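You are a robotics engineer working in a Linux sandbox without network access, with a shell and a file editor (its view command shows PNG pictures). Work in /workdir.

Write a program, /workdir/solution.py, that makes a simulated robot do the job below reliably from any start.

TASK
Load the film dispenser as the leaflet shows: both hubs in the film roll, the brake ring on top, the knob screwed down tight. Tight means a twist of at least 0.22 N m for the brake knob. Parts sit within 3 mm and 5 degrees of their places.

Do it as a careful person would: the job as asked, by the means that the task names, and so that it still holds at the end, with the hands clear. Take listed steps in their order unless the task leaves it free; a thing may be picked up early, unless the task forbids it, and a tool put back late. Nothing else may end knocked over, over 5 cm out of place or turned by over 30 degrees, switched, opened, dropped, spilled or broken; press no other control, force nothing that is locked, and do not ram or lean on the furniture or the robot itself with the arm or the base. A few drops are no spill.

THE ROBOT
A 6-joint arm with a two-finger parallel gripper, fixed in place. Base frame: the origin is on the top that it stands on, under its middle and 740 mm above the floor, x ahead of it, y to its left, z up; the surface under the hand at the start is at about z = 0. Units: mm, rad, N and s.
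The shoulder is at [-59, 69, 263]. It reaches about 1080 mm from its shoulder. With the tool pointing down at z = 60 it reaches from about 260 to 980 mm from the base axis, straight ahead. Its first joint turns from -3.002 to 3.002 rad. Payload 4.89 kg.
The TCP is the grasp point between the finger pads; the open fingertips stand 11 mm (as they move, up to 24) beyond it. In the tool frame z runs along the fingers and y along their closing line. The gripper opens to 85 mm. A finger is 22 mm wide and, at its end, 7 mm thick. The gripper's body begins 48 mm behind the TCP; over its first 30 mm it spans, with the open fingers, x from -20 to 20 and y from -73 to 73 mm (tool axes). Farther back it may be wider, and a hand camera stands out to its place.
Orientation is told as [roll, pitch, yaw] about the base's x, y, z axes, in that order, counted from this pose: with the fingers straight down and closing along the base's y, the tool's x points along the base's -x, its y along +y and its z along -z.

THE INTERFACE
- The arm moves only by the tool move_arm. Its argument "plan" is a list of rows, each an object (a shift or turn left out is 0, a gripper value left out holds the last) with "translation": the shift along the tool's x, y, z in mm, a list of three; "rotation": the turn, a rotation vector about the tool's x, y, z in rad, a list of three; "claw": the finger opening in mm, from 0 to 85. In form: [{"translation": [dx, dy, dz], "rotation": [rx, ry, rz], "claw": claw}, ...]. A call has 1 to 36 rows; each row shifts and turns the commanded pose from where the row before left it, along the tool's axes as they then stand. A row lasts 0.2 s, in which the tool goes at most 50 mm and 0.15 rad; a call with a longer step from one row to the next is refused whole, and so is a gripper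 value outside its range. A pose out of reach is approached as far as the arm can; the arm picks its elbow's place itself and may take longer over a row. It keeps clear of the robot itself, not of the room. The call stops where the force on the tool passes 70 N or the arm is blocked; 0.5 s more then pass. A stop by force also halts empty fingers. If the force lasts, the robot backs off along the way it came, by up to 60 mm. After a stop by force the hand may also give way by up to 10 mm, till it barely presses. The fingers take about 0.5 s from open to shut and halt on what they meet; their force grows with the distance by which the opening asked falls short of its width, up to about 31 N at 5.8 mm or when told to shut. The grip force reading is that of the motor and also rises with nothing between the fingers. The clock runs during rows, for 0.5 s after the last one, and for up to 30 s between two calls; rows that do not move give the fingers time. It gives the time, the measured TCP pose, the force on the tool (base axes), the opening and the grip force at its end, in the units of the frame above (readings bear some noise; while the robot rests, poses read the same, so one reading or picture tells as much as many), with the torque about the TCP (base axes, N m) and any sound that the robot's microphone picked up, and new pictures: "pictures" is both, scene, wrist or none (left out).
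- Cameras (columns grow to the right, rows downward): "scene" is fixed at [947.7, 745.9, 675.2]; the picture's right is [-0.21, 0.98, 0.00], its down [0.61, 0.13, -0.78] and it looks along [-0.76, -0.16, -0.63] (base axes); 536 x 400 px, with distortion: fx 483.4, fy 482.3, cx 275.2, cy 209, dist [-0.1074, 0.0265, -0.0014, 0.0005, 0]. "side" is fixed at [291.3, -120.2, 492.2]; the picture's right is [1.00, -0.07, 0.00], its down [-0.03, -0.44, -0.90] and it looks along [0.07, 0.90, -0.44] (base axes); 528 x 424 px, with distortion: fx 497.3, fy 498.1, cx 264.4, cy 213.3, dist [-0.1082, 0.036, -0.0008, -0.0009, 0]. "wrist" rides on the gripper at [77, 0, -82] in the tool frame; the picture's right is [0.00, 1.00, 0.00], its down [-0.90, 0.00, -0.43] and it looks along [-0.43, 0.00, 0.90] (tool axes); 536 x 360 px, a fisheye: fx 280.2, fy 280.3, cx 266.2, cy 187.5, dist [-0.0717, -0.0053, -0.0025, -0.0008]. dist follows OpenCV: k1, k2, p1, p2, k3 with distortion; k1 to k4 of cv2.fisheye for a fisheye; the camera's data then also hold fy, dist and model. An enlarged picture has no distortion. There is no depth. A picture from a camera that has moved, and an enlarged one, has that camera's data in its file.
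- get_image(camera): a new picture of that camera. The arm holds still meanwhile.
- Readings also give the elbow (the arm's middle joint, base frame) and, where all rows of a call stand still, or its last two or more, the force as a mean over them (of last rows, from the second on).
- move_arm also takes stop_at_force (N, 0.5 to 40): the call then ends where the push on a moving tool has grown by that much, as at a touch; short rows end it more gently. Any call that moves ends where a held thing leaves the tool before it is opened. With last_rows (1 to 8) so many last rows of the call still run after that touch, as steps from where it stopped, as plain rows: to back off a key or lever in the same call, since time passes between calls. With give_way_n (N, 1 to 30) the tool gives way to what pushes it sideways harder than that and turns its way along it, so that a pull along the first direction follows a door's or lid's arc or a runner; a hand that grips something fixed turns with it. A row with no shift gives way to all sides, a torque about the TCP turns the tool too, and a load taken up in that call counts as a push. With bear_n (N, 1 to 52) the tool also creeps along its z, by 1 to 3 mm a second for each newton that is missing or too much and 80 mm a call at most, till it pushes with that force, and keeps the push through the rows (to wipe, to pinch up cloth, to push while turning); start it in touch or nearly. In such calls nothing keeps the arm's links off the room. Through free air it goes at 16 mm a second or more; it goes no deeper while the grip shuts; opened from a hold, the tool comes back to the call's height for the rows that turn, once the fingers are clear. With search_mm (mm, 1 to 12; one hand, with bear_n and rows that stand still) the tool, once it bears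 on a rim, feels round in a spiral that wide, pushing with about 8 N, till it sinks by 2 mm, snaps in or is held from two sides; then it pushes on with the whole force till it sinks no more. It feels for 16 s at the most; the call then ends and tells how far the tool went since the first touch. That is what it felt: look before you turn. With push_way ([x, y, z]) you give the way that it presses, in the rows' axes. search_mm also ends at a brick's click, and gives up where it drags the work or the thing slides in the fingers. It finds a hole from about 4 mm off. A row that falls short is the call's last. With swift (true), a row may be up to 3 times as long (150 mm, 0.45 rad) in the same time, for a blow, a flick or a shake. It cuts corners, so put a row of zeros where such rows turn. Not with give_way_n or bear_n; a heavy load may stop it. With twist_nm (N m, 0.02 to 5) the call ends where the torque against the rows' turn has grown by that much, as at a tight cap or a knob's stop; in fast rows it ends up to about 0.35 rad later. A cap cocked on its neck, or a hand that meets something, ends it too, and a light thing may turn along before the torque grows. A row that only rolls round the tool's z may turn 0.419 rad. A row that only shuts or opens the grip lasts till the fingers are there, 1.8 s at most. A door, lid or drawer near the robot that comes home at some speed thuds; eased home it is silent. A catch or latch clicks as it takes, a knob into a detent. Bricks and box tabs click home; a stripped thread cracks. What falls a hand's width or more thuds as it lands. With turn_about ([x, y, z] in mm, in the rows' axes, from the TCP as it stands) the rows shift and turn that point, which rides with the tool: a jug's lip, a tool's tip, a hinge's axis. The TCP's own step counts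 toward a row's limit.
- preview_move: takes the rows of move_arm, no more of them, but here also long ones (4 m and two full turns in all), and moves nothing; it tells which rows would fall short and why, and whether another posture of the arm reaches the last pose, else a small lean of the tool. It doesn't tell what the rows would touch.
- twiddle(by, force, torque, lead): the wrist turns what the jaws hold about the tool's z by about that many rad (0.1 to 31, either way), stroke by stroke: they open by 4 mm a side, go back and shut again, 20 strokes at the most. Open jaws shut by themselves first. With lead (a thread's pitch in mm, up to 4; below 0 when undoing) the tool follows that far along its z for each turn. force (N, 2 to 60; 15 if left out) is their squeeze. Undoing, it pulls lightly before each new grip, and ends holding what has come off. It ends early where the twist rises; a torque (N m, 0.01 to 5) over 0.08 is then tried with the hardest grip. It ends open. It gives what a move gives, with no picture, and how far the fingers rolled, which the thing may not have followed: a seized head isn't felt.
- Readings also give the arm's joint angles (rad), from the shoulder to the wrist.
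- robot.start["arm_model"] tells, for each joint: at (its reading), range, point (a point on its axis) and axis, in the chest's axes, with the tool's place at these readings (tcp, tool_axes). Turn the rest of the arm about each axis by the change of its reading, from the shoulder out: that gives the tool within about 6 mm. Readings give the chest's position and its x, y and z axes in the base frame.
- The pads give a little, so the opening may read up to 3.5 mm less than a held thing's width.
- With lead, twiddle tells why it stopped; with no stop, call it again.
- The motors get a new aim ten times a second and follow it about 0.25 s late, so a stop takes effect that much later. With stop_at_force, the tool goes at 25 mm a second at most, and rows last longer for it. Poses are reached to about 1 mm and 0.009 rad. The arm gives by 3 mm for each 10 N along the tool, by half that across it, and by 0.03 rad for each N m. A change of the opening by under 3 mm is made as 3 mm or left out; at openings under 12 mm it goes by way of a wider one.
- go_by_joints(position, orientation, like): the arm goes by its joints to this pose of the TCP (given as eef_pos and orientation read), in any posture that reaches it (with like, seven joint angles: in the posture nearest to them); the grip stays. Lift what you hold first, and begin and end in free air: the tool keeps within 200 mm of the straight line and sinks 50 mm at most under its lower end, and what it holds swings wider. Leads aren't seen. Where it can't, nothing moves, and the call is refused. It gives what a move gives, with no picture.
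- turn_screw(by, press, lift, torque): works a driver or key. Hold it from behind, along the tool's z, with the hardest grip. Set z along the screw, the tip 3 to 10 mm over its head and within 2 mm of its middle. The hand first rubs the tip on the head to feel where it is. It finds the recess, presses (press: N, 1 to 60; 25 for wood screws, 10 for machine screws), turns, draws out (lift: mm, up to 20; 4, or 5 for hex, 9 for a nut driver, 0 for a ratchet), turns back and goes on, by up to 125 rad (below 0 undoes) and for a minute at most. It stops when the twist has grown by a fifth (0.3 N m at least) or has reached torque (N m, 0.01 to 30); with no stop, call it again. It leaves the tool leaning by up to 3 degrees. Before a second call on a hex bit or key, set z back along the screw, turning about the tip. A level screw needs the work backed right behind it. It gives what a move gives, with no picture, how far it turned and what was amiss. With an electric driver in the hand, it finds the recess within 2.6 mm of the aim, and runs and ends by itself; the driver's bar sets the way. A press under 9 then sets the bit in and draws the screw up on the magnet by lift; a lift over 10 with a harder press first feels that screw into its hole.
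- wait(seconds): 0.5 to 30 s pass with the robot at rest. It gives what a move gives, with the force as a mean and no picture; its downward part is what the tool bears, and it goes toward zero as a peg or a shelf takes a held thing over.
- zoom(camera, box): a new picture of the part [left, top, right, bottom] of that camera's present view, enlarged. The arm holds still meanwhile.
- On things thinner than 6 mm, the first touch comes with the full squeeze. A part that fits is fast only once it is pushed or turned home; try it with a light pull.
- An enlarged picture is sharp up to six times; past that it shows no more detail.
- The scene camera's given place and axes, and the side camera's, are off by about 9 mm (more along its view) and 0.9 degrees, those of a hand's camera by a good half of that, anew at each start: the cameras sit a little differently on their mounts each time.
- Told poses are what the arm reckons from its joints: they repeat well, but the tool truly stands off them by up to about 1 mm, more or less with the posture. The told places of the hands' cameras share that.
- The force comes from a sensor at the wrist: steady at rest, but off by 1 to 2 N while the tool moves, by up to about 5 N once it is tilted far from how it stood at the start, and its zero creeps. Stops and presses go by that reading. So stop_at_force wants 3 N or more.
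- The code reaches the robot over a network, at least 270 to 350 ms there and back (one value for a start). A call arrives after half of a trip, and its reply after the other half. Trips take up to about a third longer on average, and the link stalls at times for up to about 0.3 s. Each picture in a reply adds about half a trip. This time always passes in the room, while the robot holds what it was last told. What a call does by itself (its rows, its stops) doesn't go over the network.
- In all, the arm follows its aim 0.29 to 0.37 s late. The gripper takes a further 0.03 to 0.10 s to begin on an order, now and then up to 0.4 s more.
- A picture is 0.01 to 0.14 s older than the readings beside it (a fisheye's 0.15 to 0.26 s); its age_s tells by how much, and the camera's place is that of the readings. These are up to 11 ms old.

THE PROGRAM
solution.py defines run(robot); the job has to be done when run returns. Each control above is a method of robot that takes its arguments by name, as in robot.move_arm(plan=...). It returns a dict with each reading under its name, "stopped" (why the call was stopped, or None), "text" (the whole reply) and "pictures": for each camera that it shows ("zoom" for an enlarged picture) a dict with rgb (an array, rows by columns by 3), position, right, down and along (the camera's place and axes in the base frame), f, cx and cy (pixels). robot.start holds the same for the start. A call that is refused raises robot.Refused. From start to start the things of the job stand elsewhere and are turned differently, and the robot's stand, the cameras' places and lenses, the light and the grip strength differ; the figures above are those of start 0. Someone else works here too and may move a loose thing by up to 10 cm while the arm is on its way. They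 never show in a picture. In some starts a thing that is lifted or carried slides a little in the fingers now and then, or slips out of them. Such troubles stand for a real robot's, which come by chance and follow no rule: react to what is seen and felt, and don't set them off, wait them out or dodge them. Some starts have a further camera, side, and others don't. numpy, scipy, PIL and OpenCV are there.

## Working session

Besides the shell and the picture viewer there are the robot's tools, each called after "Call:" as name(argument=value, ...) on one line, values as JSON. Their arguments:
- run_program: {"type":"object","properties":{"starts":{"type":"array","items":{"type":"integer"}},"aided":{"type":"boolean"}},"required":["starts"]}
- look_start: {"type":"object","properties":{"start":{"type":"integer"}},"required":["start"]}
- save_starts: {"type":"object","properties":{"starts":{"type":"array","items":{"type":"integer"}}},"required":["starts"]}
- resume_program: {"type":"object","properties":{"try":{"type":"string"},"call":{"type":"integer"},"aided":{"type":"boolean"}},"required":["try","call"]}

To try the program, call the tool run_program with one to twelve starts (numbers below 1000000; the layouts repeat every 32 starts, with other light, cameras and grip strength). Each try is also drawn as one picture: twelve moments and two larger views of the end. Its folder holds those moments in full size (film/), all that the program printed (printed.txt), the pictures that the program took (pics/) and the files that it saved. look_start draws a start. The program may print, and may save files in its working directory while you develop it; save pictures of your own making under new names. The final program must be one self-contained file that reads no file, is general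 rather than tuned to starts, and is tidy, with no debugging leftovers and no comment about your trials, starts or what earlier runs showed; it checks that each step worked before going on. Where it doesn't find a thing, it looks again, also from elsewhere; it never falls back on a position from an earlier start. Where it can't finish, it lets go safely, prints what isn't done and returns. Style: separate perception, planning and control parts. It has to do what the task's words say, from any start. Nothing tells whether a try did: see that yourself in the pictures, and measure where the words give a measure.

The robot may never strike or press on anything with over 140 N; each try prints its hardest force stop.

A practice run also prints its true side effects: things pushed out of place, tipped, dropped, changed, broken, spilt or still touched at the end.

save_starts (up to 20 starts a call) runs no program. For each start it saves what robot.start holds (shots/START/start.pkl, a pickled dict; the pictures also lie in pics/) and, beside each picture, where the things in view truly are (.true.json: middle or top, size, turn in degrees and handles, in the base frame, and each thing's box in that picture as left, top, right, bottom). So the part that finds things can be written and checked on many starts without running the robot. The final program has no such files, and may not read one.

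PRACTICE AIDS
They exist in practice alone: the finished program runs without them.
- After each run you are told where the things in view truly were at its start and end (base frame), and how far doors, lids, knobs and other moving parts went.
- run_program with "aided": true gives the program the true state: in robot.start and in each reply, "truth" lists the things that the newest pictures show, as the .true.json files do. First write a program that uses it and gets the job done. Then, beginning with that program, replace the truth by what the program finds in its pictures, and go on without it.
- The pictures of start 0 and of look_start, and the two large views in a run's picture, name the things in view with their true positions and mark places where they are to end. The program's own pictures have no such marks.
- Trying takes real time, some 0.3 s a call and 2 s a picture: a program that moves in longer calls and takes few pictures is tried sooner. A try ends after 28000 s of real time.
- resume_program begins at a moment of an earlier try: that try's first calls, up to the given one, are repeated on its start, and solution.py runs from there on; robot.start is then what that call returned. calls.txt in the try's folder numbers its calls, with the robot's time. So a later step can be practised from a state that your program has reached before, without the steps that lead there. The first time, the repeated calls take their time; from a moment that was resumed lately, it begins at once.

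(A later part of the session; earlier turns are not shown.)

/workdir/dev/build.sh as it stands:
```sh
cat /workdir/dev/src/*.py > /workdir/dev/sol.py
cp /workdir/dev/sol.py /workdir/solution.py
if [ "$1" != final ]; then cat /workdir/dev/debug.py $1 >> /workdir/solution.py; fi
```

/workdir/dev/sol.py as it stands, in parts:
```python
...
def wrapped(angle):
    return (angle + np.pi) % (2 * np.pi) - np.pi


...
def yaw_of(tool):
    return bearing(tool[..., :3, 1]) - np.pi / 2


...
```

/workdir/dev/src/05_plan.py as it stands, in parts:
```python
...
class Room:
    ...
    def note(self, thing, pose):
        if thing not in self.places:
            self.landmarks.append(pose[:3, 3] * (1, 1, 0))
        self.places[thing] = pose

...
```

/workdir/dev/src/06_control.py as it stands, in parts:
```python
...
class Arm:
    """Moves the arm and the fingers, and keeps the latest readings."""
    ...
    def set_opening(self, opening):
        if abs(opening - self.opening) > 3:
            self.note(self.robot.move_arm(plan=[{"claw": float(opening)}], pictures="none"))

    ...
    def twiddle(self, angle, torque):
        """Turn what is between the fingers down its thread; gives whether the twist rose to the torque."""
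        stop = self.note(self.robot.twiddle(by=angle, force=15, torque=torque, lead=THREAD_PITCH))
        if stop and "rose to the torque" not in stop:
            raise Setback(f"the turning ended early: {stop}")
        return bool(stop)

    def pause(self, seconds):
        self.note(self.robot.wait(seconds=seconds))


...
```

```bash
cd /workdir && head -92 runs/008_start4/printed.txt | cut -c1-170; grep -h -B3 -A3 "Setback" runs/008_start10/printed.txt | cut -c1-170 | head -40
```

```text
  leaflet 0.99 [262. 860.] 50.00000000000001
  leaflet 0.94 [280. 884.] 48.00000000000001
LOCATE film dispenser
   examine film dispenser log 0 m 0.90 [213.2 495.2 -11.7] t0.2  ERR [  6.2   4.8 -11.4] tilt 0 0.3s
    #5 move 12 t8 [175.3 528.  287.8] F [-0.2, 0.5, 0.1] Tz 0.01 w 85.1
   confirm film dispenser log 1 m 0.96 [213.3 489.  -11.2] t0.1 moved [ 0.1 -6.2  0.5] ERR [  6.3  -1.7 -10.8] tilt 0 0.2s
    #7 move 14 t12 [272.6 462.7 227.7] F [-0.5, -0.8, -0.5] Tz -0.03 w 85.1
   confirm film dispenser log 2 m 0.08 None  true [246.0, 570.0, 80.0] tilt 0 0.2s
    #9 move 14 t16 [ 99.  422.5 278.1] F [0.4, 1.2, 0.0] Tz -0.01 w 85.1
   confirm film dispenser log 3 m 0.18 None  true [246.0, 570.0, 80.0] tilt 0 0.2s
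    #11 move 17 t22 [193.1 504.3 228.8] F [-0.6, 0.1, 0.4] Tz 0.01 w 85.1
   confirm film dispenser log 4 m 0.16 None  true [246.0, 570.0, 80.0] tilt 0 0.2s
Setback: the dispenser was not seen well from enough sides.
LOCATE film dispenser
   examine film dispenser log 5 m 0.96 [262.1 551.3 -10.1] t0.2  ERR [-6.2 -2.3 -9.7] tilt 0 0.3s
    #15 move 33 t31 [223.4 583.6 289.5] F [0.0, -0.3, 0.1] Tz 0.01 w 85.1
   confirm film dispenser log 6 m 0.87 [273.7 552.3 -11. ] t0.1 moved [11.5  1.  -1. ] ERR [  5.7  -1.4 -10.6] tilt 0 0.2s
    #17 move 14 t36 [332.5 526.3 227.7] F [-0.4, -0.8, -0.3] Tz -0.03 w 85.1
   confirm film dispenser log 7 m 0.98 [269.1 557.3 -11.8] t0.2 moved [-4.6  5.  -0.8] ERR [  1.1   4.  -11.5] tilt 0 0.2s
    #19 move 16 t41 [179.2 470.2 277.4] F [0.8, 1.0, 0.1] Tz 0.01 w 85.1
   confirm film dispenser log 8 m 0.92 [264.4 562.   -9.3] t0.1 moved [-4.7  4.7  2.5] ERR [-3.6  8.5 -8.9] tilt 0 0.2s
    #21 move 15 t46 [244.  577.2 230.6] F [-0.3, 0.3, 0.8] Tz 0.0 w 85.1
   confirm film dispenser log 9 m 0.97 [261.4 552.  -10.6] t0.2 moved [ -2.9 -10.   -1.3] ERR [ -6.9  -1.6 -10.3] tilt 0 0.2s
  calibrate [ -3.7  -1.  -12.4] [-2.4  2.  -4.4] [267.7 553.9  -0. ]
    #23 move 13 t50 [221.4 780.8 408. ] F [0.2, 0.7, 0.5] Tz -0.02 w 85.1
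  leaflet 0.95 [280. 860.] 50.00000000000001
   examine black hub log 10 m 0.84 [331.7 724.9   0.2] t0.0  ERR [-0.3 -0.1  0.2] tilt 0 0.1s
   examine film roll log 11 m 0.62 [517.6 654.    8.6] t20.7  ERR [ 9.9 -5.   5.4] tilt 0 0.7s
   examine orange hub log 12 m 0.95 [487.3 840.5   0.1] t0.0  ERR [-0.7 -0.5  0.1] tilt 0 0.1s
   examine brake ring log 13 m 0.94 [380.5 823.3   0.1] t0.0  ERR [-0.5  0.3  0.1] tilt 0 0.1s
   examine brake knob log 14 m 0.89 [354.6 541.   -0. ] t0.0  ERR [-1.4 -0.  -0.5] tilt 0 0.2s
PICK_UP black hub
  pick lean -0.75 roll -1.5 w 37.4 release None
    #35 move 1 t61 [221.4 780.7 408. ] F [0.5, 0.7, 0.4] Tz -0.03 w 59.2
    #36 move 15 t65 [362.6 692.1 205. ] F [0.2, 0.2, -0.9] Tz -0.02 w 59.2
    #37 move 11 t71 [362.1 693.3  76.5] F [0.7, 0.4, -0.4] Tz 0.03 w 59.2
   confirm black hub log 15 m 1.00 [331.8 725.4   0.2] t0.0 moved [ 0.1  0.4 -0. ] ERR [-0.2  0.3  0.2] tilt 0 0.2s
    #39 move 1 t73 [363.2 693.4  76.7] F [1.1, 0.5, -1.2] Tz 0.07 w 59.2
    #40 move 11 t76 [336.7 719.5  36.1] F [1.0, 0.3, -0.3] Tz 0.04 w 59.2
   confirm black hub log 16 m 0.89 [331.7 725.4   0.3] t0.2 moved [-0.1  0.1  0.1] ERR [-0.3  0.4  0.3] tilt 0 0.2s
    #42 move 1 t79 [336.8 719.5  36.3] F [0.9, -0.3, -0.5] Tz -0.02 w 36.8
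    #43 move 3 t81 [336.6 719.5  56.4] F [0.6, 0.5, -1.7] Tz 0.02 w 36.8
THREAD black hub
    #44 move 15 t85 [313.1 509.5 219.2] F [0.4, 0.7, -1.5] Tz 0.03 w 36.8
   confirm film dispenser log 17 m 0.91 [268.1 553.3  -0.2] t0.1 moved [ 0.4 -0.6 -0.2] ERR [ 0.  -0.5  0.2] tilt 0 0.2s
    #46 move 3 t87 [273.5 546.9 218.5] F [0.7, 0.0, -0.9] Tz 0.01 w 36.8
   in_hand black hub log 18 m 0.87 [267.6 553.  182.2] t0.5 slid [-0.4  0.4  0.6] y -0.0 [-0.2  0.1  0.1] ERR [-1.5  0.9  0.2] tilt 0 0.1s
    #48 move 3 t90 [274.8 547.1 205.3] F [0.8, -0.2, -1.3] Tz -0.01 w 36.8
    #49 move 3 t91 [274.  548.  200.1] F [0.6, 0.3, -1.0] Tz 0.01 w 36.8
    #50 move 8 t94 [273.5 548.3 190.1] F [-0.8, 1.4, -2.2] Tz 0.03 w 36.8 stopped in row 7 FORCE
    #51 move 10 t96 [273.5 548.1 177.3] F [0.8, 0.4, -2.2] Tz 0.03 w 36.8 stopped in row 5 FORCE
    #52 move 9 t98 [273.3 548.4 132.6] F [-5.4, 5.4, 2.2] Tz 0.05 w 36.8
    #53 move 9 t101 [273.5 548.   88.4] F [-8.4, 7.5, 3.2] Tz 0.03 w 36.8
    #54 move 7 t104 [274.6 547.1  55.5] F [-8.2, 8.0, 2.6] Tz 0.04 w 36.8
    #55 move 5 t106 [274.5 546.9  50.1] F [-9.4, 5.6, 13.9] Tz 0.07 w 36.8
  let_go foot -0.1
    #56 move 1 t107 [274.5 546.9  50. ] F [0.2, 0.0, -1.0] Tz -0.03 w 54.7
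    #57 move 8 t110 [275.1 546.9 200.2] F [1.1, 0.6, -1.6] Tz 0.06 w 54.7
INSPECT_SPINDLE black hub
    #58 move 1 t111 [275.1 547.  200.2] F [1.0, 0.3, -1.4] Tz 0.04 w 85.1
    #59 move 9 t114 [320.1 502.1 231.5] F [0.1, 0.6, -0.6] Tz -0.02 w 85.1
   confirm film dispenser log 19 m 0.88 [268.5 553.   -0.4] t0.1 moved [ 0.5 -0.3 -0.1] ERR [-0.5  0.3  0.1] tilt 0 0.2s
   on_spindle black hub log 20 m 0.92 [269.  552.4  13.9] t0.0 off [ 0.5 -0.6  0.2] ERR [ 0.   0.4 -0.1] tilt 0 0.3s
PICK_UP film roll
  pick lean -0.01 roll -1.8 w 56 release None
    #62 move 1 t118 [320.1 502.  231.5] F [0.1, 0.3, -0.6] Tz -0.01 w 78.4
    #63 move 10 t121 [487.9 668.3 196.5] F [-0.4, -0.1, 0.3] Tz -0.01 w 78.4
    #64 move 4 t123 [488.4 669.2 157. ] F [-0.6, 1.1, 0.4] Tz 0.01 w 78.4
   confirm film roll log 21 m 0.33 None  true [492.0, 667.0, 50.0] tilt 0 0.2s
LOCATE film roll
   examine film roll log 22 m 0.02 None  true [492.0, 667.0, 50.0] tilt 0 0.8s
   examine film roll log 23 m 0.17 None  true [492.0, 667.0, 50.0] tilt 0 0.7s
   examine film roll log 24 m 1.00 [492.1 667.1  -0.3] t0.0  ERR [ 0.1  0.1 -0.3] tilt 0 0.2s
Setback: the film roll was not where it had been seen.
PICK_UP film roll
  pick lean -0.00 roll -1.9 w 56 release None
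    #70 move 1 t130 [492.4 666.8 151.5] F [-0.1, 0.7, 0.4] Tz 0.0 w 78.4
   confirm film roll log 25 m 0.97 [492.  666.9   0.3] t0.1 moved [-0.  -0.2  0.6] ERR [ 0.1 -0.1  0.3] tilt 0 0.3s
    #72 move 1 t132 [492.3 666.8 152.2] F [-0.2, 0.2, 0.5] Tz 0.0 w 78.4
    #73 move 12 t135 [491.7 667.2  97.2] F [0.6, 0.6, 0.6] Tz 0.0 w 78.4
   confirm film roll log 26 m 0.97 [492.1 667.2   0.5] t0.1 moved [0.1 0.3 0.2] ERR [0.2 0.1 0.5] tilt 0 0.2s
    #75 move 1 t138 [491.7 667.1  97.4] F [0.0, 0.2, 0.7] Tz 0.0 w 55.2
    #76 move 3 t140 [491.5 667.  117.3] F [-0.6, 0.7, -1.0] Tz -0.02 w 55.2
THREAD film roll
    #77 move 17 t143 [330.4 600.7 280.4] F [0.5, 0.7, 0.0] Tz 0.0 w 0.0 heard: thud stopped in row 12: the held thing left the tool; the commanded pose is now the measure
Setback: the film roll left the fingers.
INSPECT_SPINDLE film roll
    #78 move 1 t145 [330.3 600.7 280.4] F [0.5, 0.9, -0.3] Tz -0.01 w 85.1
    #79 move 8 t148 [329.2 518.1 267. ] F [0.3, 0.1, -0.3] Tz -0.01 w 85.1
   confirm film dispenser log 27 m 0.95 [268.6 552.8  -0.4] t0.1 moved [ 0.1 -0.3 -0. ] ERR [-0.4  0.1  0.1] tilt 0 0.3s
   on_spindle film roll log 29 m 0.26 None  true [397.0, 627.0, 50.0] tilt 0 0.8s
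LOCATE film roll
   confirm film dispenser log 4 m 0.26 None  true [423.0, 801.0, 80.0] tilt 0 0.2s
    #15 move 15 t30 [356.9 802.6 233.2] F [-0.1, 0.4, -0.3] Tz -0.01 w 85.3
   confirm film dispenser log 5 m 0.12 None  true [423.0, 801.0, 80.0] tilt 0 0.2s
Setback: the dispenser was not seen well from enough sides.
LOCATE film dispenser
   examine film dispenser log 6 m 0.97 [396.  813.5  -6.9] t0.8  ERR [-0.8  7.  -6.3] tilt 0 0.4s
    #19 move 36 t40 [444.  768.  289.8] F [-0.4, 0.0, 0.4] Tz -0.01 w 85.3
```

View /workdir/runs/008_start4/film.png

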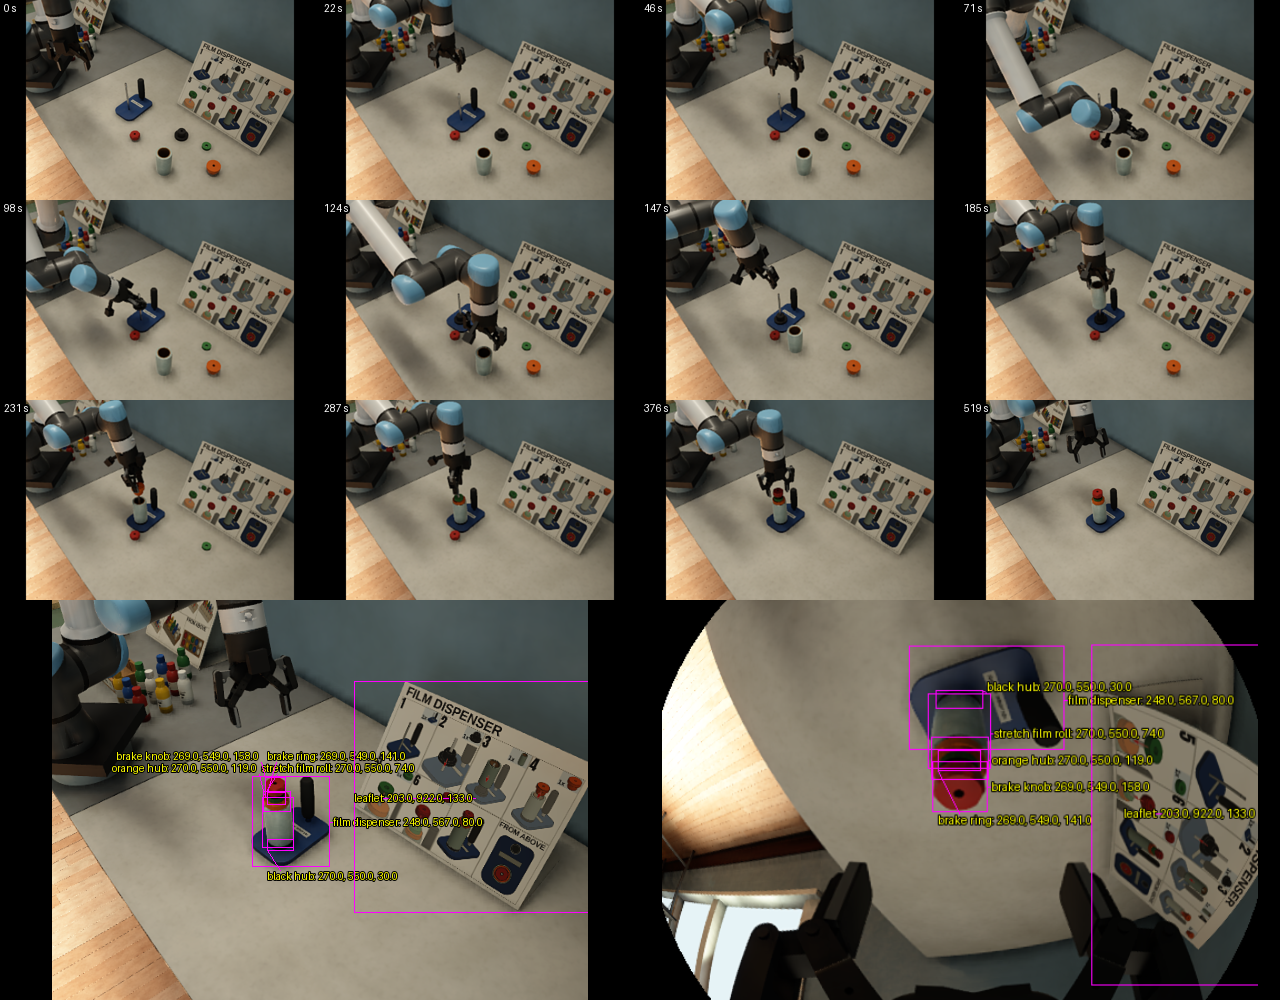

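```bash
cd /workdir && sed -n '176,182p' runs/008_start4/calls.txt | cut -c1-150; cat > dev/x_t2.py <<'E'
def run(robot):
    a=Arm(robot)
    def yaws():
        T={t['name']:t for t in robot.get_image(camera='wrist')['truth']}
        return [(T[n]['yaw']) for n in('brake knob','brake ring','orange hub','film dispenser') if n in T]
    r=robot.twiddle(by=0.8,force=15,torque=0.3,lead=1.25); a.note(r); print(r['joint angles'],yaws())
    q=r['joint angles'][-1]
    a.note(robot.move_arm(plan=[dict(rotation=[0,0,-q/10])]*10,pictures='none'))
    a.set_opening(0); y0=yaw_of(a.pose); hit=0
    for i in range(70):
        r=robot.move_arm(plan=[dict(rotation=[0,0,0.01])]*(2 if hit else 5),pictures='none'); a.note(r); h=r.get('heard')
        ts=[a.torque[2]]
        for k in range(4): a.pause(0.5); ts.append(a.torque[2])
        hit+=abs(np.mean(ts))>0.08
        print('%.3f'%wrapped(y0-yaw_of(a.pose)),[float(t) for t in ts],a.force,a.opening,yaws() if hit or i%4==0 else '',h or '')
        if hit>28: break
E
bash dev/build.sh dev/x_t2.py
```

```text
176 376.1 s twiddle
177 430.8 s twiddle
178 477.5 s twiddle
179 502.7 s twiddle
180 504.9 s move_arm
181 506.5 s move_arm
182 508.1 s move_arm
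```

Call:
resume_program(try="008_start4", call=178, aided=true)

```text
start 4: the program ran to its end; ended at 886 s after 300 calls; force stops 0; side effects: film knob is still touched; picture: runs/009_start4/film.png
truly, at the start (base frame, mm): film dispenser middle [185.0, 507.0, 80.0], turned 54.0 degrees; black hub middle [332.0, 725.0, 16.0], turned -99.0 degrees; stretch film roll middle [492.0, 667.0, 50.0], turned -17.0 degrees; orange hub middle [488.0, 841.0, 17.0], turned -120.0 degrees; brake ring middle [381.0, 823.0, 5.0], turned -127.0 degrees; brake knob middle [356.0, 541.0, 13.0], turned -166.0 degrees
truly, at the end (base frame, mm): film dispenser middle [246.0, 568.0, 80.0], turned 50.0 degrees; black hub middle [267.0, 551.0, 30.0], turned -100.0 degrees; stretch film roll middle [268.0, 551.0, 74.0], turned -1.0 degrees; orange hub middle [267.0, 551.0, 119.0], turned -124.0 degrees; brake ring middle [267.0, 550.0, 141.0], turned -140.0 degrees; brake knob middle [267.0, 551.0, 158.0], turned 34.0 degrees; leaflet middle [203.0, 922.0, 133.0], turned 50.0 degrees
8.0, -122.0, 52.0] 
1.180 [0.13, 0.11, 0.08, 0.06, 0.05] [ 2.6 -4.  -0.5] 40.8 [61.0, -138.0, -122.0, 52.0] 
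1.202 [0.16, 0.14, 0.12, 0.06, 0.1] [ 3.  -3.4  0. ] 40.8 [60.0, -138.0, -122.0, 52.0] 
1.222 [0.17, 0.15, 0.09, 0.06, 0.06] [ 3.7 -4.1 -0.2] 40.8 [59.0, -138.0, -122.0, 52.0] 
1.242 [0.15, 0.09, 0.03, 0.06, 0.05] [ 1.1 -3.8  0.2] 40.8 [58.0, -138.0, -122.0, 52.0] 
1.262 [0.15, 0.14, 0.16, 0.09, 0.1] [ 3.9 -3.1  0.5] 40.8 [57.0, -138.0, -122.0, 52.0] 
1.284 [0.18, 0.17, 0.08, 0.06, 0.04] [ 3.  -4.6  0.1] 40.8 [56.0, -138.0, -122.0, 52.0] 
1.301 [0.2, 0.14, 0.05, 0.01, 0.05] [ 0.2 -4.4  0.5] 40.3 [55.0, -138.0, -122.0, 52.0] 
1.321 [0.15, 0.21, 0.17, 0.12, 0.05] [-0.5 -5.7  0.7] 40.3 [54.0, -138.0, -122.0, 52.0] 
1.340 [0.23, 0.11, 0.09, 0.07, 0.08] [ 2.2 -4.9 -0.2] 40.3 [53.0, -138.0, -122.0, 52.0] 
1.359 [0.23, 0.14, 0.01, 0.15, 0.04] [ 1.  -4.5 -0.3] 40.3 [52.0, -138.0, -122.0, 52.0] 
1.382 [0.26, 0.15, 0.1, 0.14, 0.13] [ 0.5 -3.1  0. ] 40.3 [51.0, -138.0, -122.0, 52.0] 
1.399 [0.16, 0.22, 0.24, 0.11, 0.17] [-1.  -4.2  0.9] 40.3 [50.0, -138.0, -122.0, 52.0] 
1.420 [0.3, 0.19, 0.11, 0.19, 0.03] [ 2.  -4.   0.1] 40.3 [49.0, -138.0, -122.0, 52.0] 
1.443 [0.27, 0.16, 0.23, 0.18, 0.05] [ 0.  -4.5  0.4] 40.3 [48.0, -138.0, -122.0, 52.0] 
1.457 [0.25, 0.18, 0.1, 0.05, -0.02] [ 1.  -0.3 -0.3] 40.3 [48.0, -138.0, -122.0, 52.0] 
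1.482 [0.26, 0.21, 0.09, 0.15, 0.05] [-0.3 -4.7  1.6] 40.3 [46.0, -138.0, -122.0, 52.0] 
1.495 [0.23, 0.23, 0.19, 0.15, 0.18] [-0.2 -4.7  0.1] 40.3 [46.0, -138.0, -122.0, 52.0] 
1.520 [0.38, 0.28, 0.17, 0.11, 0.2] [-0.3 -3.3 -0.5] 40.3 [44.0, -138.0, -122.0, 52.0] 
1.537 [0.4, 0.19, 0.22, 0.1, 0.19] [-0.1 -3.8  0. ] 40.8 [44.0, -138.0, -122.0, 52.0] 
1.558 [0.39, 0.22, 0.15, 0.28, 0.14] [ 0.1 -4.6  0. ] 40.8 [42.0, -139.0, -122.0, 52.0] 
1.581 [0.41, 0.34, 0.32, 0.13, 0.14] [-0.1 -4.6  0. ] 40.8 [41.0, -139.0, -123.0, 51.0] 
1.597 [0.45, 0.19, 0.15, 0.27, 0.11] [ 0.2 -4.4 -0.3] 40.8 [40.0, -139.0, -123.0, 51.0] 
1.617 [0.44, 0.32, 0.25, 0.12, 0.1] [ 0.5 -4.7 -0.3] 40.8 [39.0, -139.0, -123.0, 51.0] 
1.635 [0.43, 0.4, 0.28, 0.19, 0.27] [-1.5 -2.7  1.3] 40.8 [39.0, -139.0, -123.0, 51.0] 
1.656 [0.39, 0.37, 0.19, 0.2, 0.26] [-2.6 -2.9 -0.2] 40.8 [37.0, -139.0, -123.0, 51.0] 
1.677 [0.51, 0.37, 0.29, 0.2, 0.23] [-2.4 -3.3  0.1] 40.8 [36.0, -139.0, -123.0, 51.0] 
1.698 [0.46, 0.39, 0.32, 0.16, 0.17] [-3.7 -1.2  0.4] 40.8 [35.0, -139.0, -123.0, 51.0] 
1.719 [0.48, 0.27, 0.24, 0.22, 0.14] [-2.4  1.2  0.4] 40.8 [34.0, -140.0, -124.0, 50.0]
```

```bash
cd /workdir; ls; ls dev dev/src runs; cat dev/build.sh; wc dev/src/*; cat dev/src/01_head.py dev/src/02_models.py
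```

```text
dev
pics
runs
shots
solution.py
start0
dev:
a.png
b.png
build.sh
bundle.py
col.py
common.py
debug.py
det.py
e1.py
e2.py
e3.py
leaf.pkl
lib0.py
m4.pkl
m4b.pkl
m_scene.png
m_side.png
m_wrist.png
measure.py
mont.py
plan.py
pole.py
shape.py
sol.py
src
t.py
v1.py
v2.py
v3.py
vl.py
x_t2.py
x_tight.py

dev/src:
01_head.py
02_models.py
03_fit.py
04_eyes.py
05_plan.py
06_control.py

runs:
002_start13
004_start10
005_start15
006_start4
007_start27
008_start10
008_start4
008_start6
009_start4
cat /workdir/dev/src/*.py > /workdir/dev/sol.py
cp /workdir/dev/sol.py /workdir/solution.py
if [ "$1" != final ]; then cat /workdir/dev/debug.py $1 >> /workdir/solution.py; fi
  173   751  6301 dev/src/01_head.py
  172  1061  8303 dev/src/02_models.py
  302  1872 15509 dev/src/03_fit.py
  113   646  6006 dev/src/04_eyes.py
  352  2197 18857 dev/src/05_plan.py
  346  1592 15895 dev/src/06_control.py
 1458  8119 70871 total
"""Load the film dispenser: black hub, film roll, orange hub, brake ring, brake knob.

Sections: geometry, models of the things and the hand, perception, planning, control, the job.
Units are mm, rad, N and N m. A pose is a 4 x 4 matrix in the robot's base frame.
"""
from dataclasses import dataclass, field
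from functools import cached_property, lru_cache
from itertools import product

import cv2
import numpy as np
from scipy import ndimage
from scipy.optimize import least_squares
from scipy.spatial import ConvexHull
from scipy.spatial.transform import Rotation

# ======================================================================================
# Geometry
# ======================================================================================

UP = np.array([0.0, 0.0, 1.0])


def frame(axes=None, origin=(0, 0, 0)):
    """Pose(s) from axes and origin(s); leading dimensions broadcast."""
    axes = np.eye(3) if axes is None else np.asarray(axes)
    origin = np.asarray(origin, float)
    pose = np.zeros(np.broadcast_shapes(axes.shape[:-2], origin.shape[:-1]) + (4, 4))
    pose[..., :3, :3], pose[..., :3, 3], pose[..., 3, 3] = axes, origin, 1.0
    return pose


def turn(axis, angle):
    """Rotation matrices about the coordinate axis 'x', 'y' or 'z'."""
    angle = np.asarray(angle, float)
    return Rotation.from_euler(axis, angle.reshape(-1, 1)).as_matrix().reshape(angle.shape + (3, 3))


def rotation_vector(axes):
    return Rotation.from_matrix(axes).as_rotvec()


def apply(pose, points):
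    """Points (n x 3) carried by one pose, or by each of several."""
    return np.asarray(points, float) @ np.swapaxes(pose[..., :3, :3], -1, -2) + pose[..., None, :3, 3]


def point_of(pose, point):
    return pose[..., :3, :3] @ np.asarray(point, float) + pose[..., :3, 3]


def shifted(pose, shift):
    return frame(pose[..., :3, :3], pose[..., :3, 3] + shift)


def nudged(pose, change):
    """The pose shifted by change[:3] and turned on the spot by change[3:], in base axes."""
    return frame(Rotation.from_rotvec(change[3:]).as_matrix() @ pose[:3, :3], pose[:3, 3] + change[:3])


def length(vectors):
    return np.linalg.norm(vectors, axis=-1)


def unit(vectors):
    return vectors / (length(vectors)[..., None] + 1e-12)


def wrapped(angle):
    return (angle + np.pi) % (2 * np.pi) - np.pi


def bearing(vector):
    return np.arctan2(vector[..., 1], vector[..., 0])


def heading(angle):
    """Level unit vector(s) with that bearing."""
    return np.stack([np.cos(angle), np.sin(angle), np.zeros_like(angle)], axis=-1)


def all_round(count):
    return np.arange(count) * 2 * np.pi / count


def tilt_of(pose):
    return float(np.arccos(np.clip(pose[2, 2], -1, 1)))


def tool_axes(yaw, lean):
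    """The hand with a level closing line. A positive lean brings its camera to the top."""
    return turn("z", yaw) @ np.diag([-1.0, 1.0, -1.0]) @ turn("y", lean)


def yaw_of(tool):
    return bearing(tool[..., :3, 1]) - np.pi / 2


class Convex:
    """A convex solid, as the cameras see it."""

    def __init__(self, points):
        hull = ConvexHull(points)
        self.points, self.volume = hull.points, hull.volume
        self.facets = hull.equations
        self.planes = np.unique(hull.equations.round(5), axis=0)
        facet, corner = np.nonzero(hull.neighbors > np.arange(len(hull.neighbors))[:, None])
        self.edge_facets = np.column_stack([facet, hull.neighbors[facet, corner]])
        self.edges = hull.points[hull.simplices[facet[:, None], (corner[:, None] + [1, 2]) % 3]]

    def rim(self, eye):
        """The edges that bound the solid as seen from the eye."""
        facing = (self.facets[:, :3] @ eye + self.facets[:, 3] > 0)[self.edge_facets]
        return self.edges[facing[:, 0] != facing[:, 1]]

    def crosses(self, eye, points, beyond=0.0):
        """Whether the sight line to each point, and so far beyond it, passes through the solid."""
        slope = unit(points - eye) @ self.planes[:, :3].T + 1e-12
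        meet = -(self.planes[:, :3] @ eye + self.planes[:, 3] + 0.05) / slope
        enter = np.where(slope < 0, meet, 0.0).max(axis=1)
        leave = np.where(slope > 0, meet, np.inf).min(axis=1)
        return np.minimum(leave, length(points - eye) + beyond) > enter


@dataclass(frozen=True)
class Block:
    """A box whose upright edges may be rounded, up to a cylinder; used for clearances."""
    low: tuple
    high: tuple
    rounding: float = 0.0

    def distance(self, points):
        low, high = np.array(self.low, float), np.array(self.high, float)
        out = np.abs(points - (low + high) / 2) - (high - low) / 2
        x, y, z = out[..., 0] + self.rounding, out[..., 1] + self.rounding, out[..., 2]
        side = np.hypot(np.maximum(x, 0), np.maximum(y, 0)) + np.minimum(np.maximum(x, y), 0) - self.rounding
        return np.hypot(np.maximum(side, 0), np.maximum(z, 0)) + np.minimum(np.maximum(side, z), 0)

    def raised(self, height):
        return Block(self.low[:2] + (self.low[2] + height,), self.high[:2] + (self.high[2] + height,), self.rounding)

    def corners(self):
        return np.array(list(product(*zip(self.low, self.high))), float)

    def skin(self, spacing):
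        """Points spread over the surface."""
        ticks = [np.linspace(a, b, int(np.ceil((b - a) / spacing)) + 1) for a, b in zip(self.low, self.high)]
        points = np.array(list(product(*ticks)))
        points = points[((points == self.low) | (points == self.high)).any(axis=1)]
        core = np.clip(points[:, :2], np.add(self.low[:2], self.rounding), np.subtract(self.high[:2], self.rounding))
        points[:, :2] = core + self.rounding * unit(points[:, :2] - core)
        return points


def cylinder(radius, bottom, top, x=0.0, y=0.0):
    return Block((x - radius, y - radius, bottom), (x + radius, y + radius, top), radius)


def circle(radius, z, count=48):
    return radius * heading(all_round(count)) + z * UP


def lathe(*profile, y=0.0):
    """A convex solid of revolution from (radius, height) pairs."""
    return Convex(np.vstack([circle(radius, z) for radius, z in profile]) + [0, y, 0])


def loop(points):
    """The edges of the closed line through the points."""
    points = np.asarray(points, float)
    return np.stack([points, np.roll(points, -1, axis=0)], axis=1)


# ======================================================================================
# Models: each thing's frame has its origin under its axis, the right way up
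# ======================================================================================

SPINDLE_TOP = 161.0
PLATE_TOP = 14.0
THREAD_PITCH = 1.25
TIGHT_TWIST = 0.22


@dataclass(eq=False)
class Thing:
    name: str
    colours: tuple
    solids: list                 # what bounds it in a picture
    lines: list                  # crisp edges on its faces
    blocks: list                 # what the hand keeps clear of
    rests: tuple = (0.0,)        # tilts at which it can lie
    period: float = 0.0          # the turn about its axis after which it looks the same; 0 if round
    seat: float = 0.0            # height of its foot in the loaded dispenser
    waist: tuple = ()            # (radius, bottom, top) of the band that it is held by for loading
    girth: tuple = ()            # the same for its widest band, used to turn it over
    releases: tuple = (0.0,)     # tilts at which it can be set down while it is turned upright, the best first
    reversible: bool = False     # both ends are alike
    points: np.ndarray = field(init=False)
    middle: np.ndarray = field(init=False)
    size: float = field(init=False)
    skins: list = field(init=False)

    def __post_init__(self):
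        self.points = np.vstack([solid.points for solid in self.solids])
        self.middle = np.average([solid.points.mean(axis=0) for solid in self.solids], axis=0,
                                 weights=[solid.volume for solid in self.solids])
        self.size = float(length(self.points - self.middle).max())
        self.skins = [block.skin(min(12, 1.5 * block.rounding)) for block in self.blocks]

    def resting(self, axes, spot, floor=0.0):
        """Its pose when it lies with these axes on the floor, its middle over the spot."""
        x, y = spot[:2] - (axes @ self.middle)[:2]
        return frame(axes, (x, y, floor - (self.points @ axes[2]).min()))


def plate_outline(z, inset=0.0):
    corners = [(35, 85, 20), (-35, 85, 20), (-25, -20, 30), (25, -20, 30)]
    return np.vstack([(radius - inset) * heading(np.pi / 2 * (i + np.linspace(0, 1, 6))) + (x, y, z)
                      for i, (x, y, radius) in enumerate(corners)])


def knob_lobes(pair):
    """Two opposite lobes of the knob."""
    angles = pair * np.pi / 3 + np.add.outer([0, np.pi], [-0.33, -0.11, 0, 0.11, 0.33]).ravel()
    radii = np.tile([19.5, 20.9, 20.9, 20.9, 19.5], 2)[:, None]
    return Convex(np.vstack([heading(angles) * np.minimum(radii, most) + z * UP
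                             for most, z in ((19, 7.7), (21, 9.8), (21, 22), (18, 25))]))


DISPENSER = Thing(
    "film dispenser", ("blue",),
    solids=[Convex(np.vstack([plate_outline(2), plate_outline(13), plate_outline(PLATE_TOP, 1)])),
            lathe((4, PLATE_TOP), (4, 158.5), (3, SPINDLE_TOP)),
            lathe((10.5, 28), (13.9, 33), (15, 81), (13.9, 125), (10.8, 130), y=84)],
    lines=[loop(circle(3, SPINDLE_TOP)), loop([(-35, 43, 14.2), (35, 43, 14.2), (35, 57, 14.2), (-35, 57, 14.2)])],
    blocks=[Block((-55, -50, 0), (55, 105, PLATE_TOP), 20), cylinder(4, 0, SPINDLE_TOP), cylinder(15, 0, 130, y=84)],
    period=2 * np.pi)
BLACK_HUB = Thing(
    "black hub", ("black",),
    solids=[lathe((28, 0), (28, 10)), lathe((18.7, 10), (18.7, 27), (16, 32))],
    lines=[loop(circle(4.5, 32)), loop(circle(6.5, 0))],
    blocks=[cylinder(28, 0, 10), cylinder(18.7, 10, 32)],
    rests=(0.0, 2.07, np.pi), seat=14, waist=(18.7, 10, 27), girth=(28, 0, 10), releases=(0.3, 0.6, 1.8, 2.07))
ROLL = Thing(
    "film roll", ("film", "black"),
    solids=[lathe((22, 0), (27.9, 1), (27.9, 99), (22, 100))],
    lines=[loop(circle(22, 100)), loop(circle(22, 0))],
    blocks=[cylinder(28, 0, 100)],
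    rests=(0.0, np.pi / 2), seat=24, waist=(28, 75, 100), girth=(28, 30, 70), reversible=True)
ORANGE_HUB = Thing(
    "orange hub", ("orange",),
    solids=[lathe((16, 0), (18.7, 5), (18.7, 22)), lathe((25, 22), (25, 33), (24, 34))],
    lines=[loop(circle(4.5, 34)), loop(circle(6.5, 0))],
    blocks=[cylinder(18.7, 0, 22), cylinder(25, 22, 34)],
    rests=(0.0, 1.22, np.pi), seat=102, waist=(25, 22, 33), girth=(25, 22, 33), releases=(0.0, 1.22, 1.57, 1.85))
RING = Thing(
    "brake ring", ("green",),
    solids=[lathe((18, 0), (18, 10))],
    lines=[loop(circle(5.5, 10)), loop(circle(5.5, 0))],
    blocks=[cylinder(18, 0, 10)],
    rests=(0.0, np.pi / 2), seat=136, waist=(18, 0, 10), girth=(18, 0, 10), releases=(0.0, 0.3, 0.6),
    reversible=True)
KNOB = Thing(
    "brake knob", ("red",),
    solids=[lathe((10, 0), (10, 7.7)), lathe((19, 7.7), (19, 23.8), (18, 25)), *map(knob_lobes, range(3))],
    lines=[loop(circle(4.3, 25)), loop(circle(10, 0))],
    blocks=[cylinder(10, 0, 7), cylinder(21, 7, 25)],
    rests=(0.0, 0.7, np.pi / 2, np.pi), period=np.pi / 3, seat=146, waist=(21, 3, 22), girth=(21, 10, 22),
    releases=(0.0, np.pi / 2, 1.75))

PARTS = (BLACK_HUB, ROLL, ORANGE_HUB, RING, KNOB)     # in the leaflet's order


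@lru_cache(maxsize=None)
def dispenser_with(count):
    """The dispenser with its first few parts on their seats, as one thing."""
    parts = PARTS[:count]
    return Thing(
        DISPENSER.name, DISPENSER.colours,
        solids=DISPENSER.solids + [Convex(solid.points + part.seat * UP) for part in parts for solid in part.solids],
        lines=DISPENSER.lines + [line + part.seat * UP for part in parts for line in part.lines],
        blocks=DISPENSER.blocks + [block.raised(part.seat) for part in parts for block in part.blocks],
        period=DISPENSER.period)


# The leaflet's frame has its origin at the middle of its foot; it leans back towards +y and the wall.
LEAFLET_FACE = frame(turn("x", np.pi / 3))
LEAFLET_CARD = Block((-210, 0, -4), (210, 305, 0))
LEAFLET_PROP = Block((-210, 60, 0), (210, 195, 100))
LEAFLET_PRINT = {
    "green": [(-151, 78), (-115, 129)],
    "red": [(-49, 76), (-14, 129), (42, 117), (155, 48)],
    "orange": [(186, 262), (143, 230)],
    "blue": [(-171, 162), (-125, 182), (-116, 256), (28, 30), (87, 57), (126, 100), (181, 100), (127, 27), (186, 27)],
    "black": [(-50, 202), (-15, 261), (-136, 217), (70, 100)],
    "white": [(72, 289), (145, 289), (-180, 99), (-78, 99), (-180, 217), (85, 19), (-118, 156), (18, 100), (16, 217)]}
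WALL = Block((-2000, 195, 0), (2000, 2000, 2000))
BENCH = Block((-680, -620, -50), (680, 195, 200))     # where things are sought, in the leaflet's frame

STAND = (Block((-128, -213, 0), (150, 140, 100)), cylinder(75, 100, 345, x=60), cylinder(25, 100, 1200, x=-90, y=-172))

PAD_HALF_WIDTH = 11.0
PAD_LENGTH = 37.5
WIDEST_OPENING = 85.0
WRIST_CAMERA = (77, 0, -82)


def fingertip(opening):
    """How far the fingertips stand beyond the TCP."""
    return float(np.interp(opening, (0, 37, 50, 60, 85), (24, 23, 21.2, 19, 11)))


@dataclass
class Load:
    """A part in the fingers, with its pose in the tool frame."""
    part: Thing
    pose: np.ndarray


@dataclass
class Hand:
    """The hand in the tool frame, with its solids for hiding and its skin (less the fingers) for clearances."""
    blocks: list
    solids: list
    skin: np.ndarray
    tips: np.ndarray


@lru_cache(maxsize=None)
def hand_model(opening):
    half, tip = opening / 2, fingertip(opening)

    def both_sides(reach, inner, outer, back, front):
        return [Block((-reach, inner, back), (reach, outer, front)), Block((-reach, -outer, back), (reach, -inner, front))]

    fingers = (both_sides(PAD_HALF_WIDTH, half, half + 7, tip - PAD_LENGTH, tip)
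               + both_sides(PAD_HALF_WIDTH, half, half + 13, tip - PAD_LENGTH, tip - 7))
    body = (both_sides(15, half + 1, half + 31, tip - 58, tip - 37)
            + both_sides(19.5, max(half - 14, 8), max(half + 31, 62), -95, tip - 52)
            + [Block((-19.5, -38, -103), (19.5, 38, -48)), cylinder(37.5, -153, -103), cylinder(42, -242, -153),
               Block((-54, -20, -121), (-30, 20, -84)),
               Block((37, -6, -130), (66, 6, -111)), Block((65, -12, -116), (99, 12, -84))])
    return Hand(fingers + body, [Convex(block.corners()) for block in fingers + body[:5]],
                np.vstack([block.skin(25) for block in body]), np.vstack([block.corners() for block in fingers]))
```

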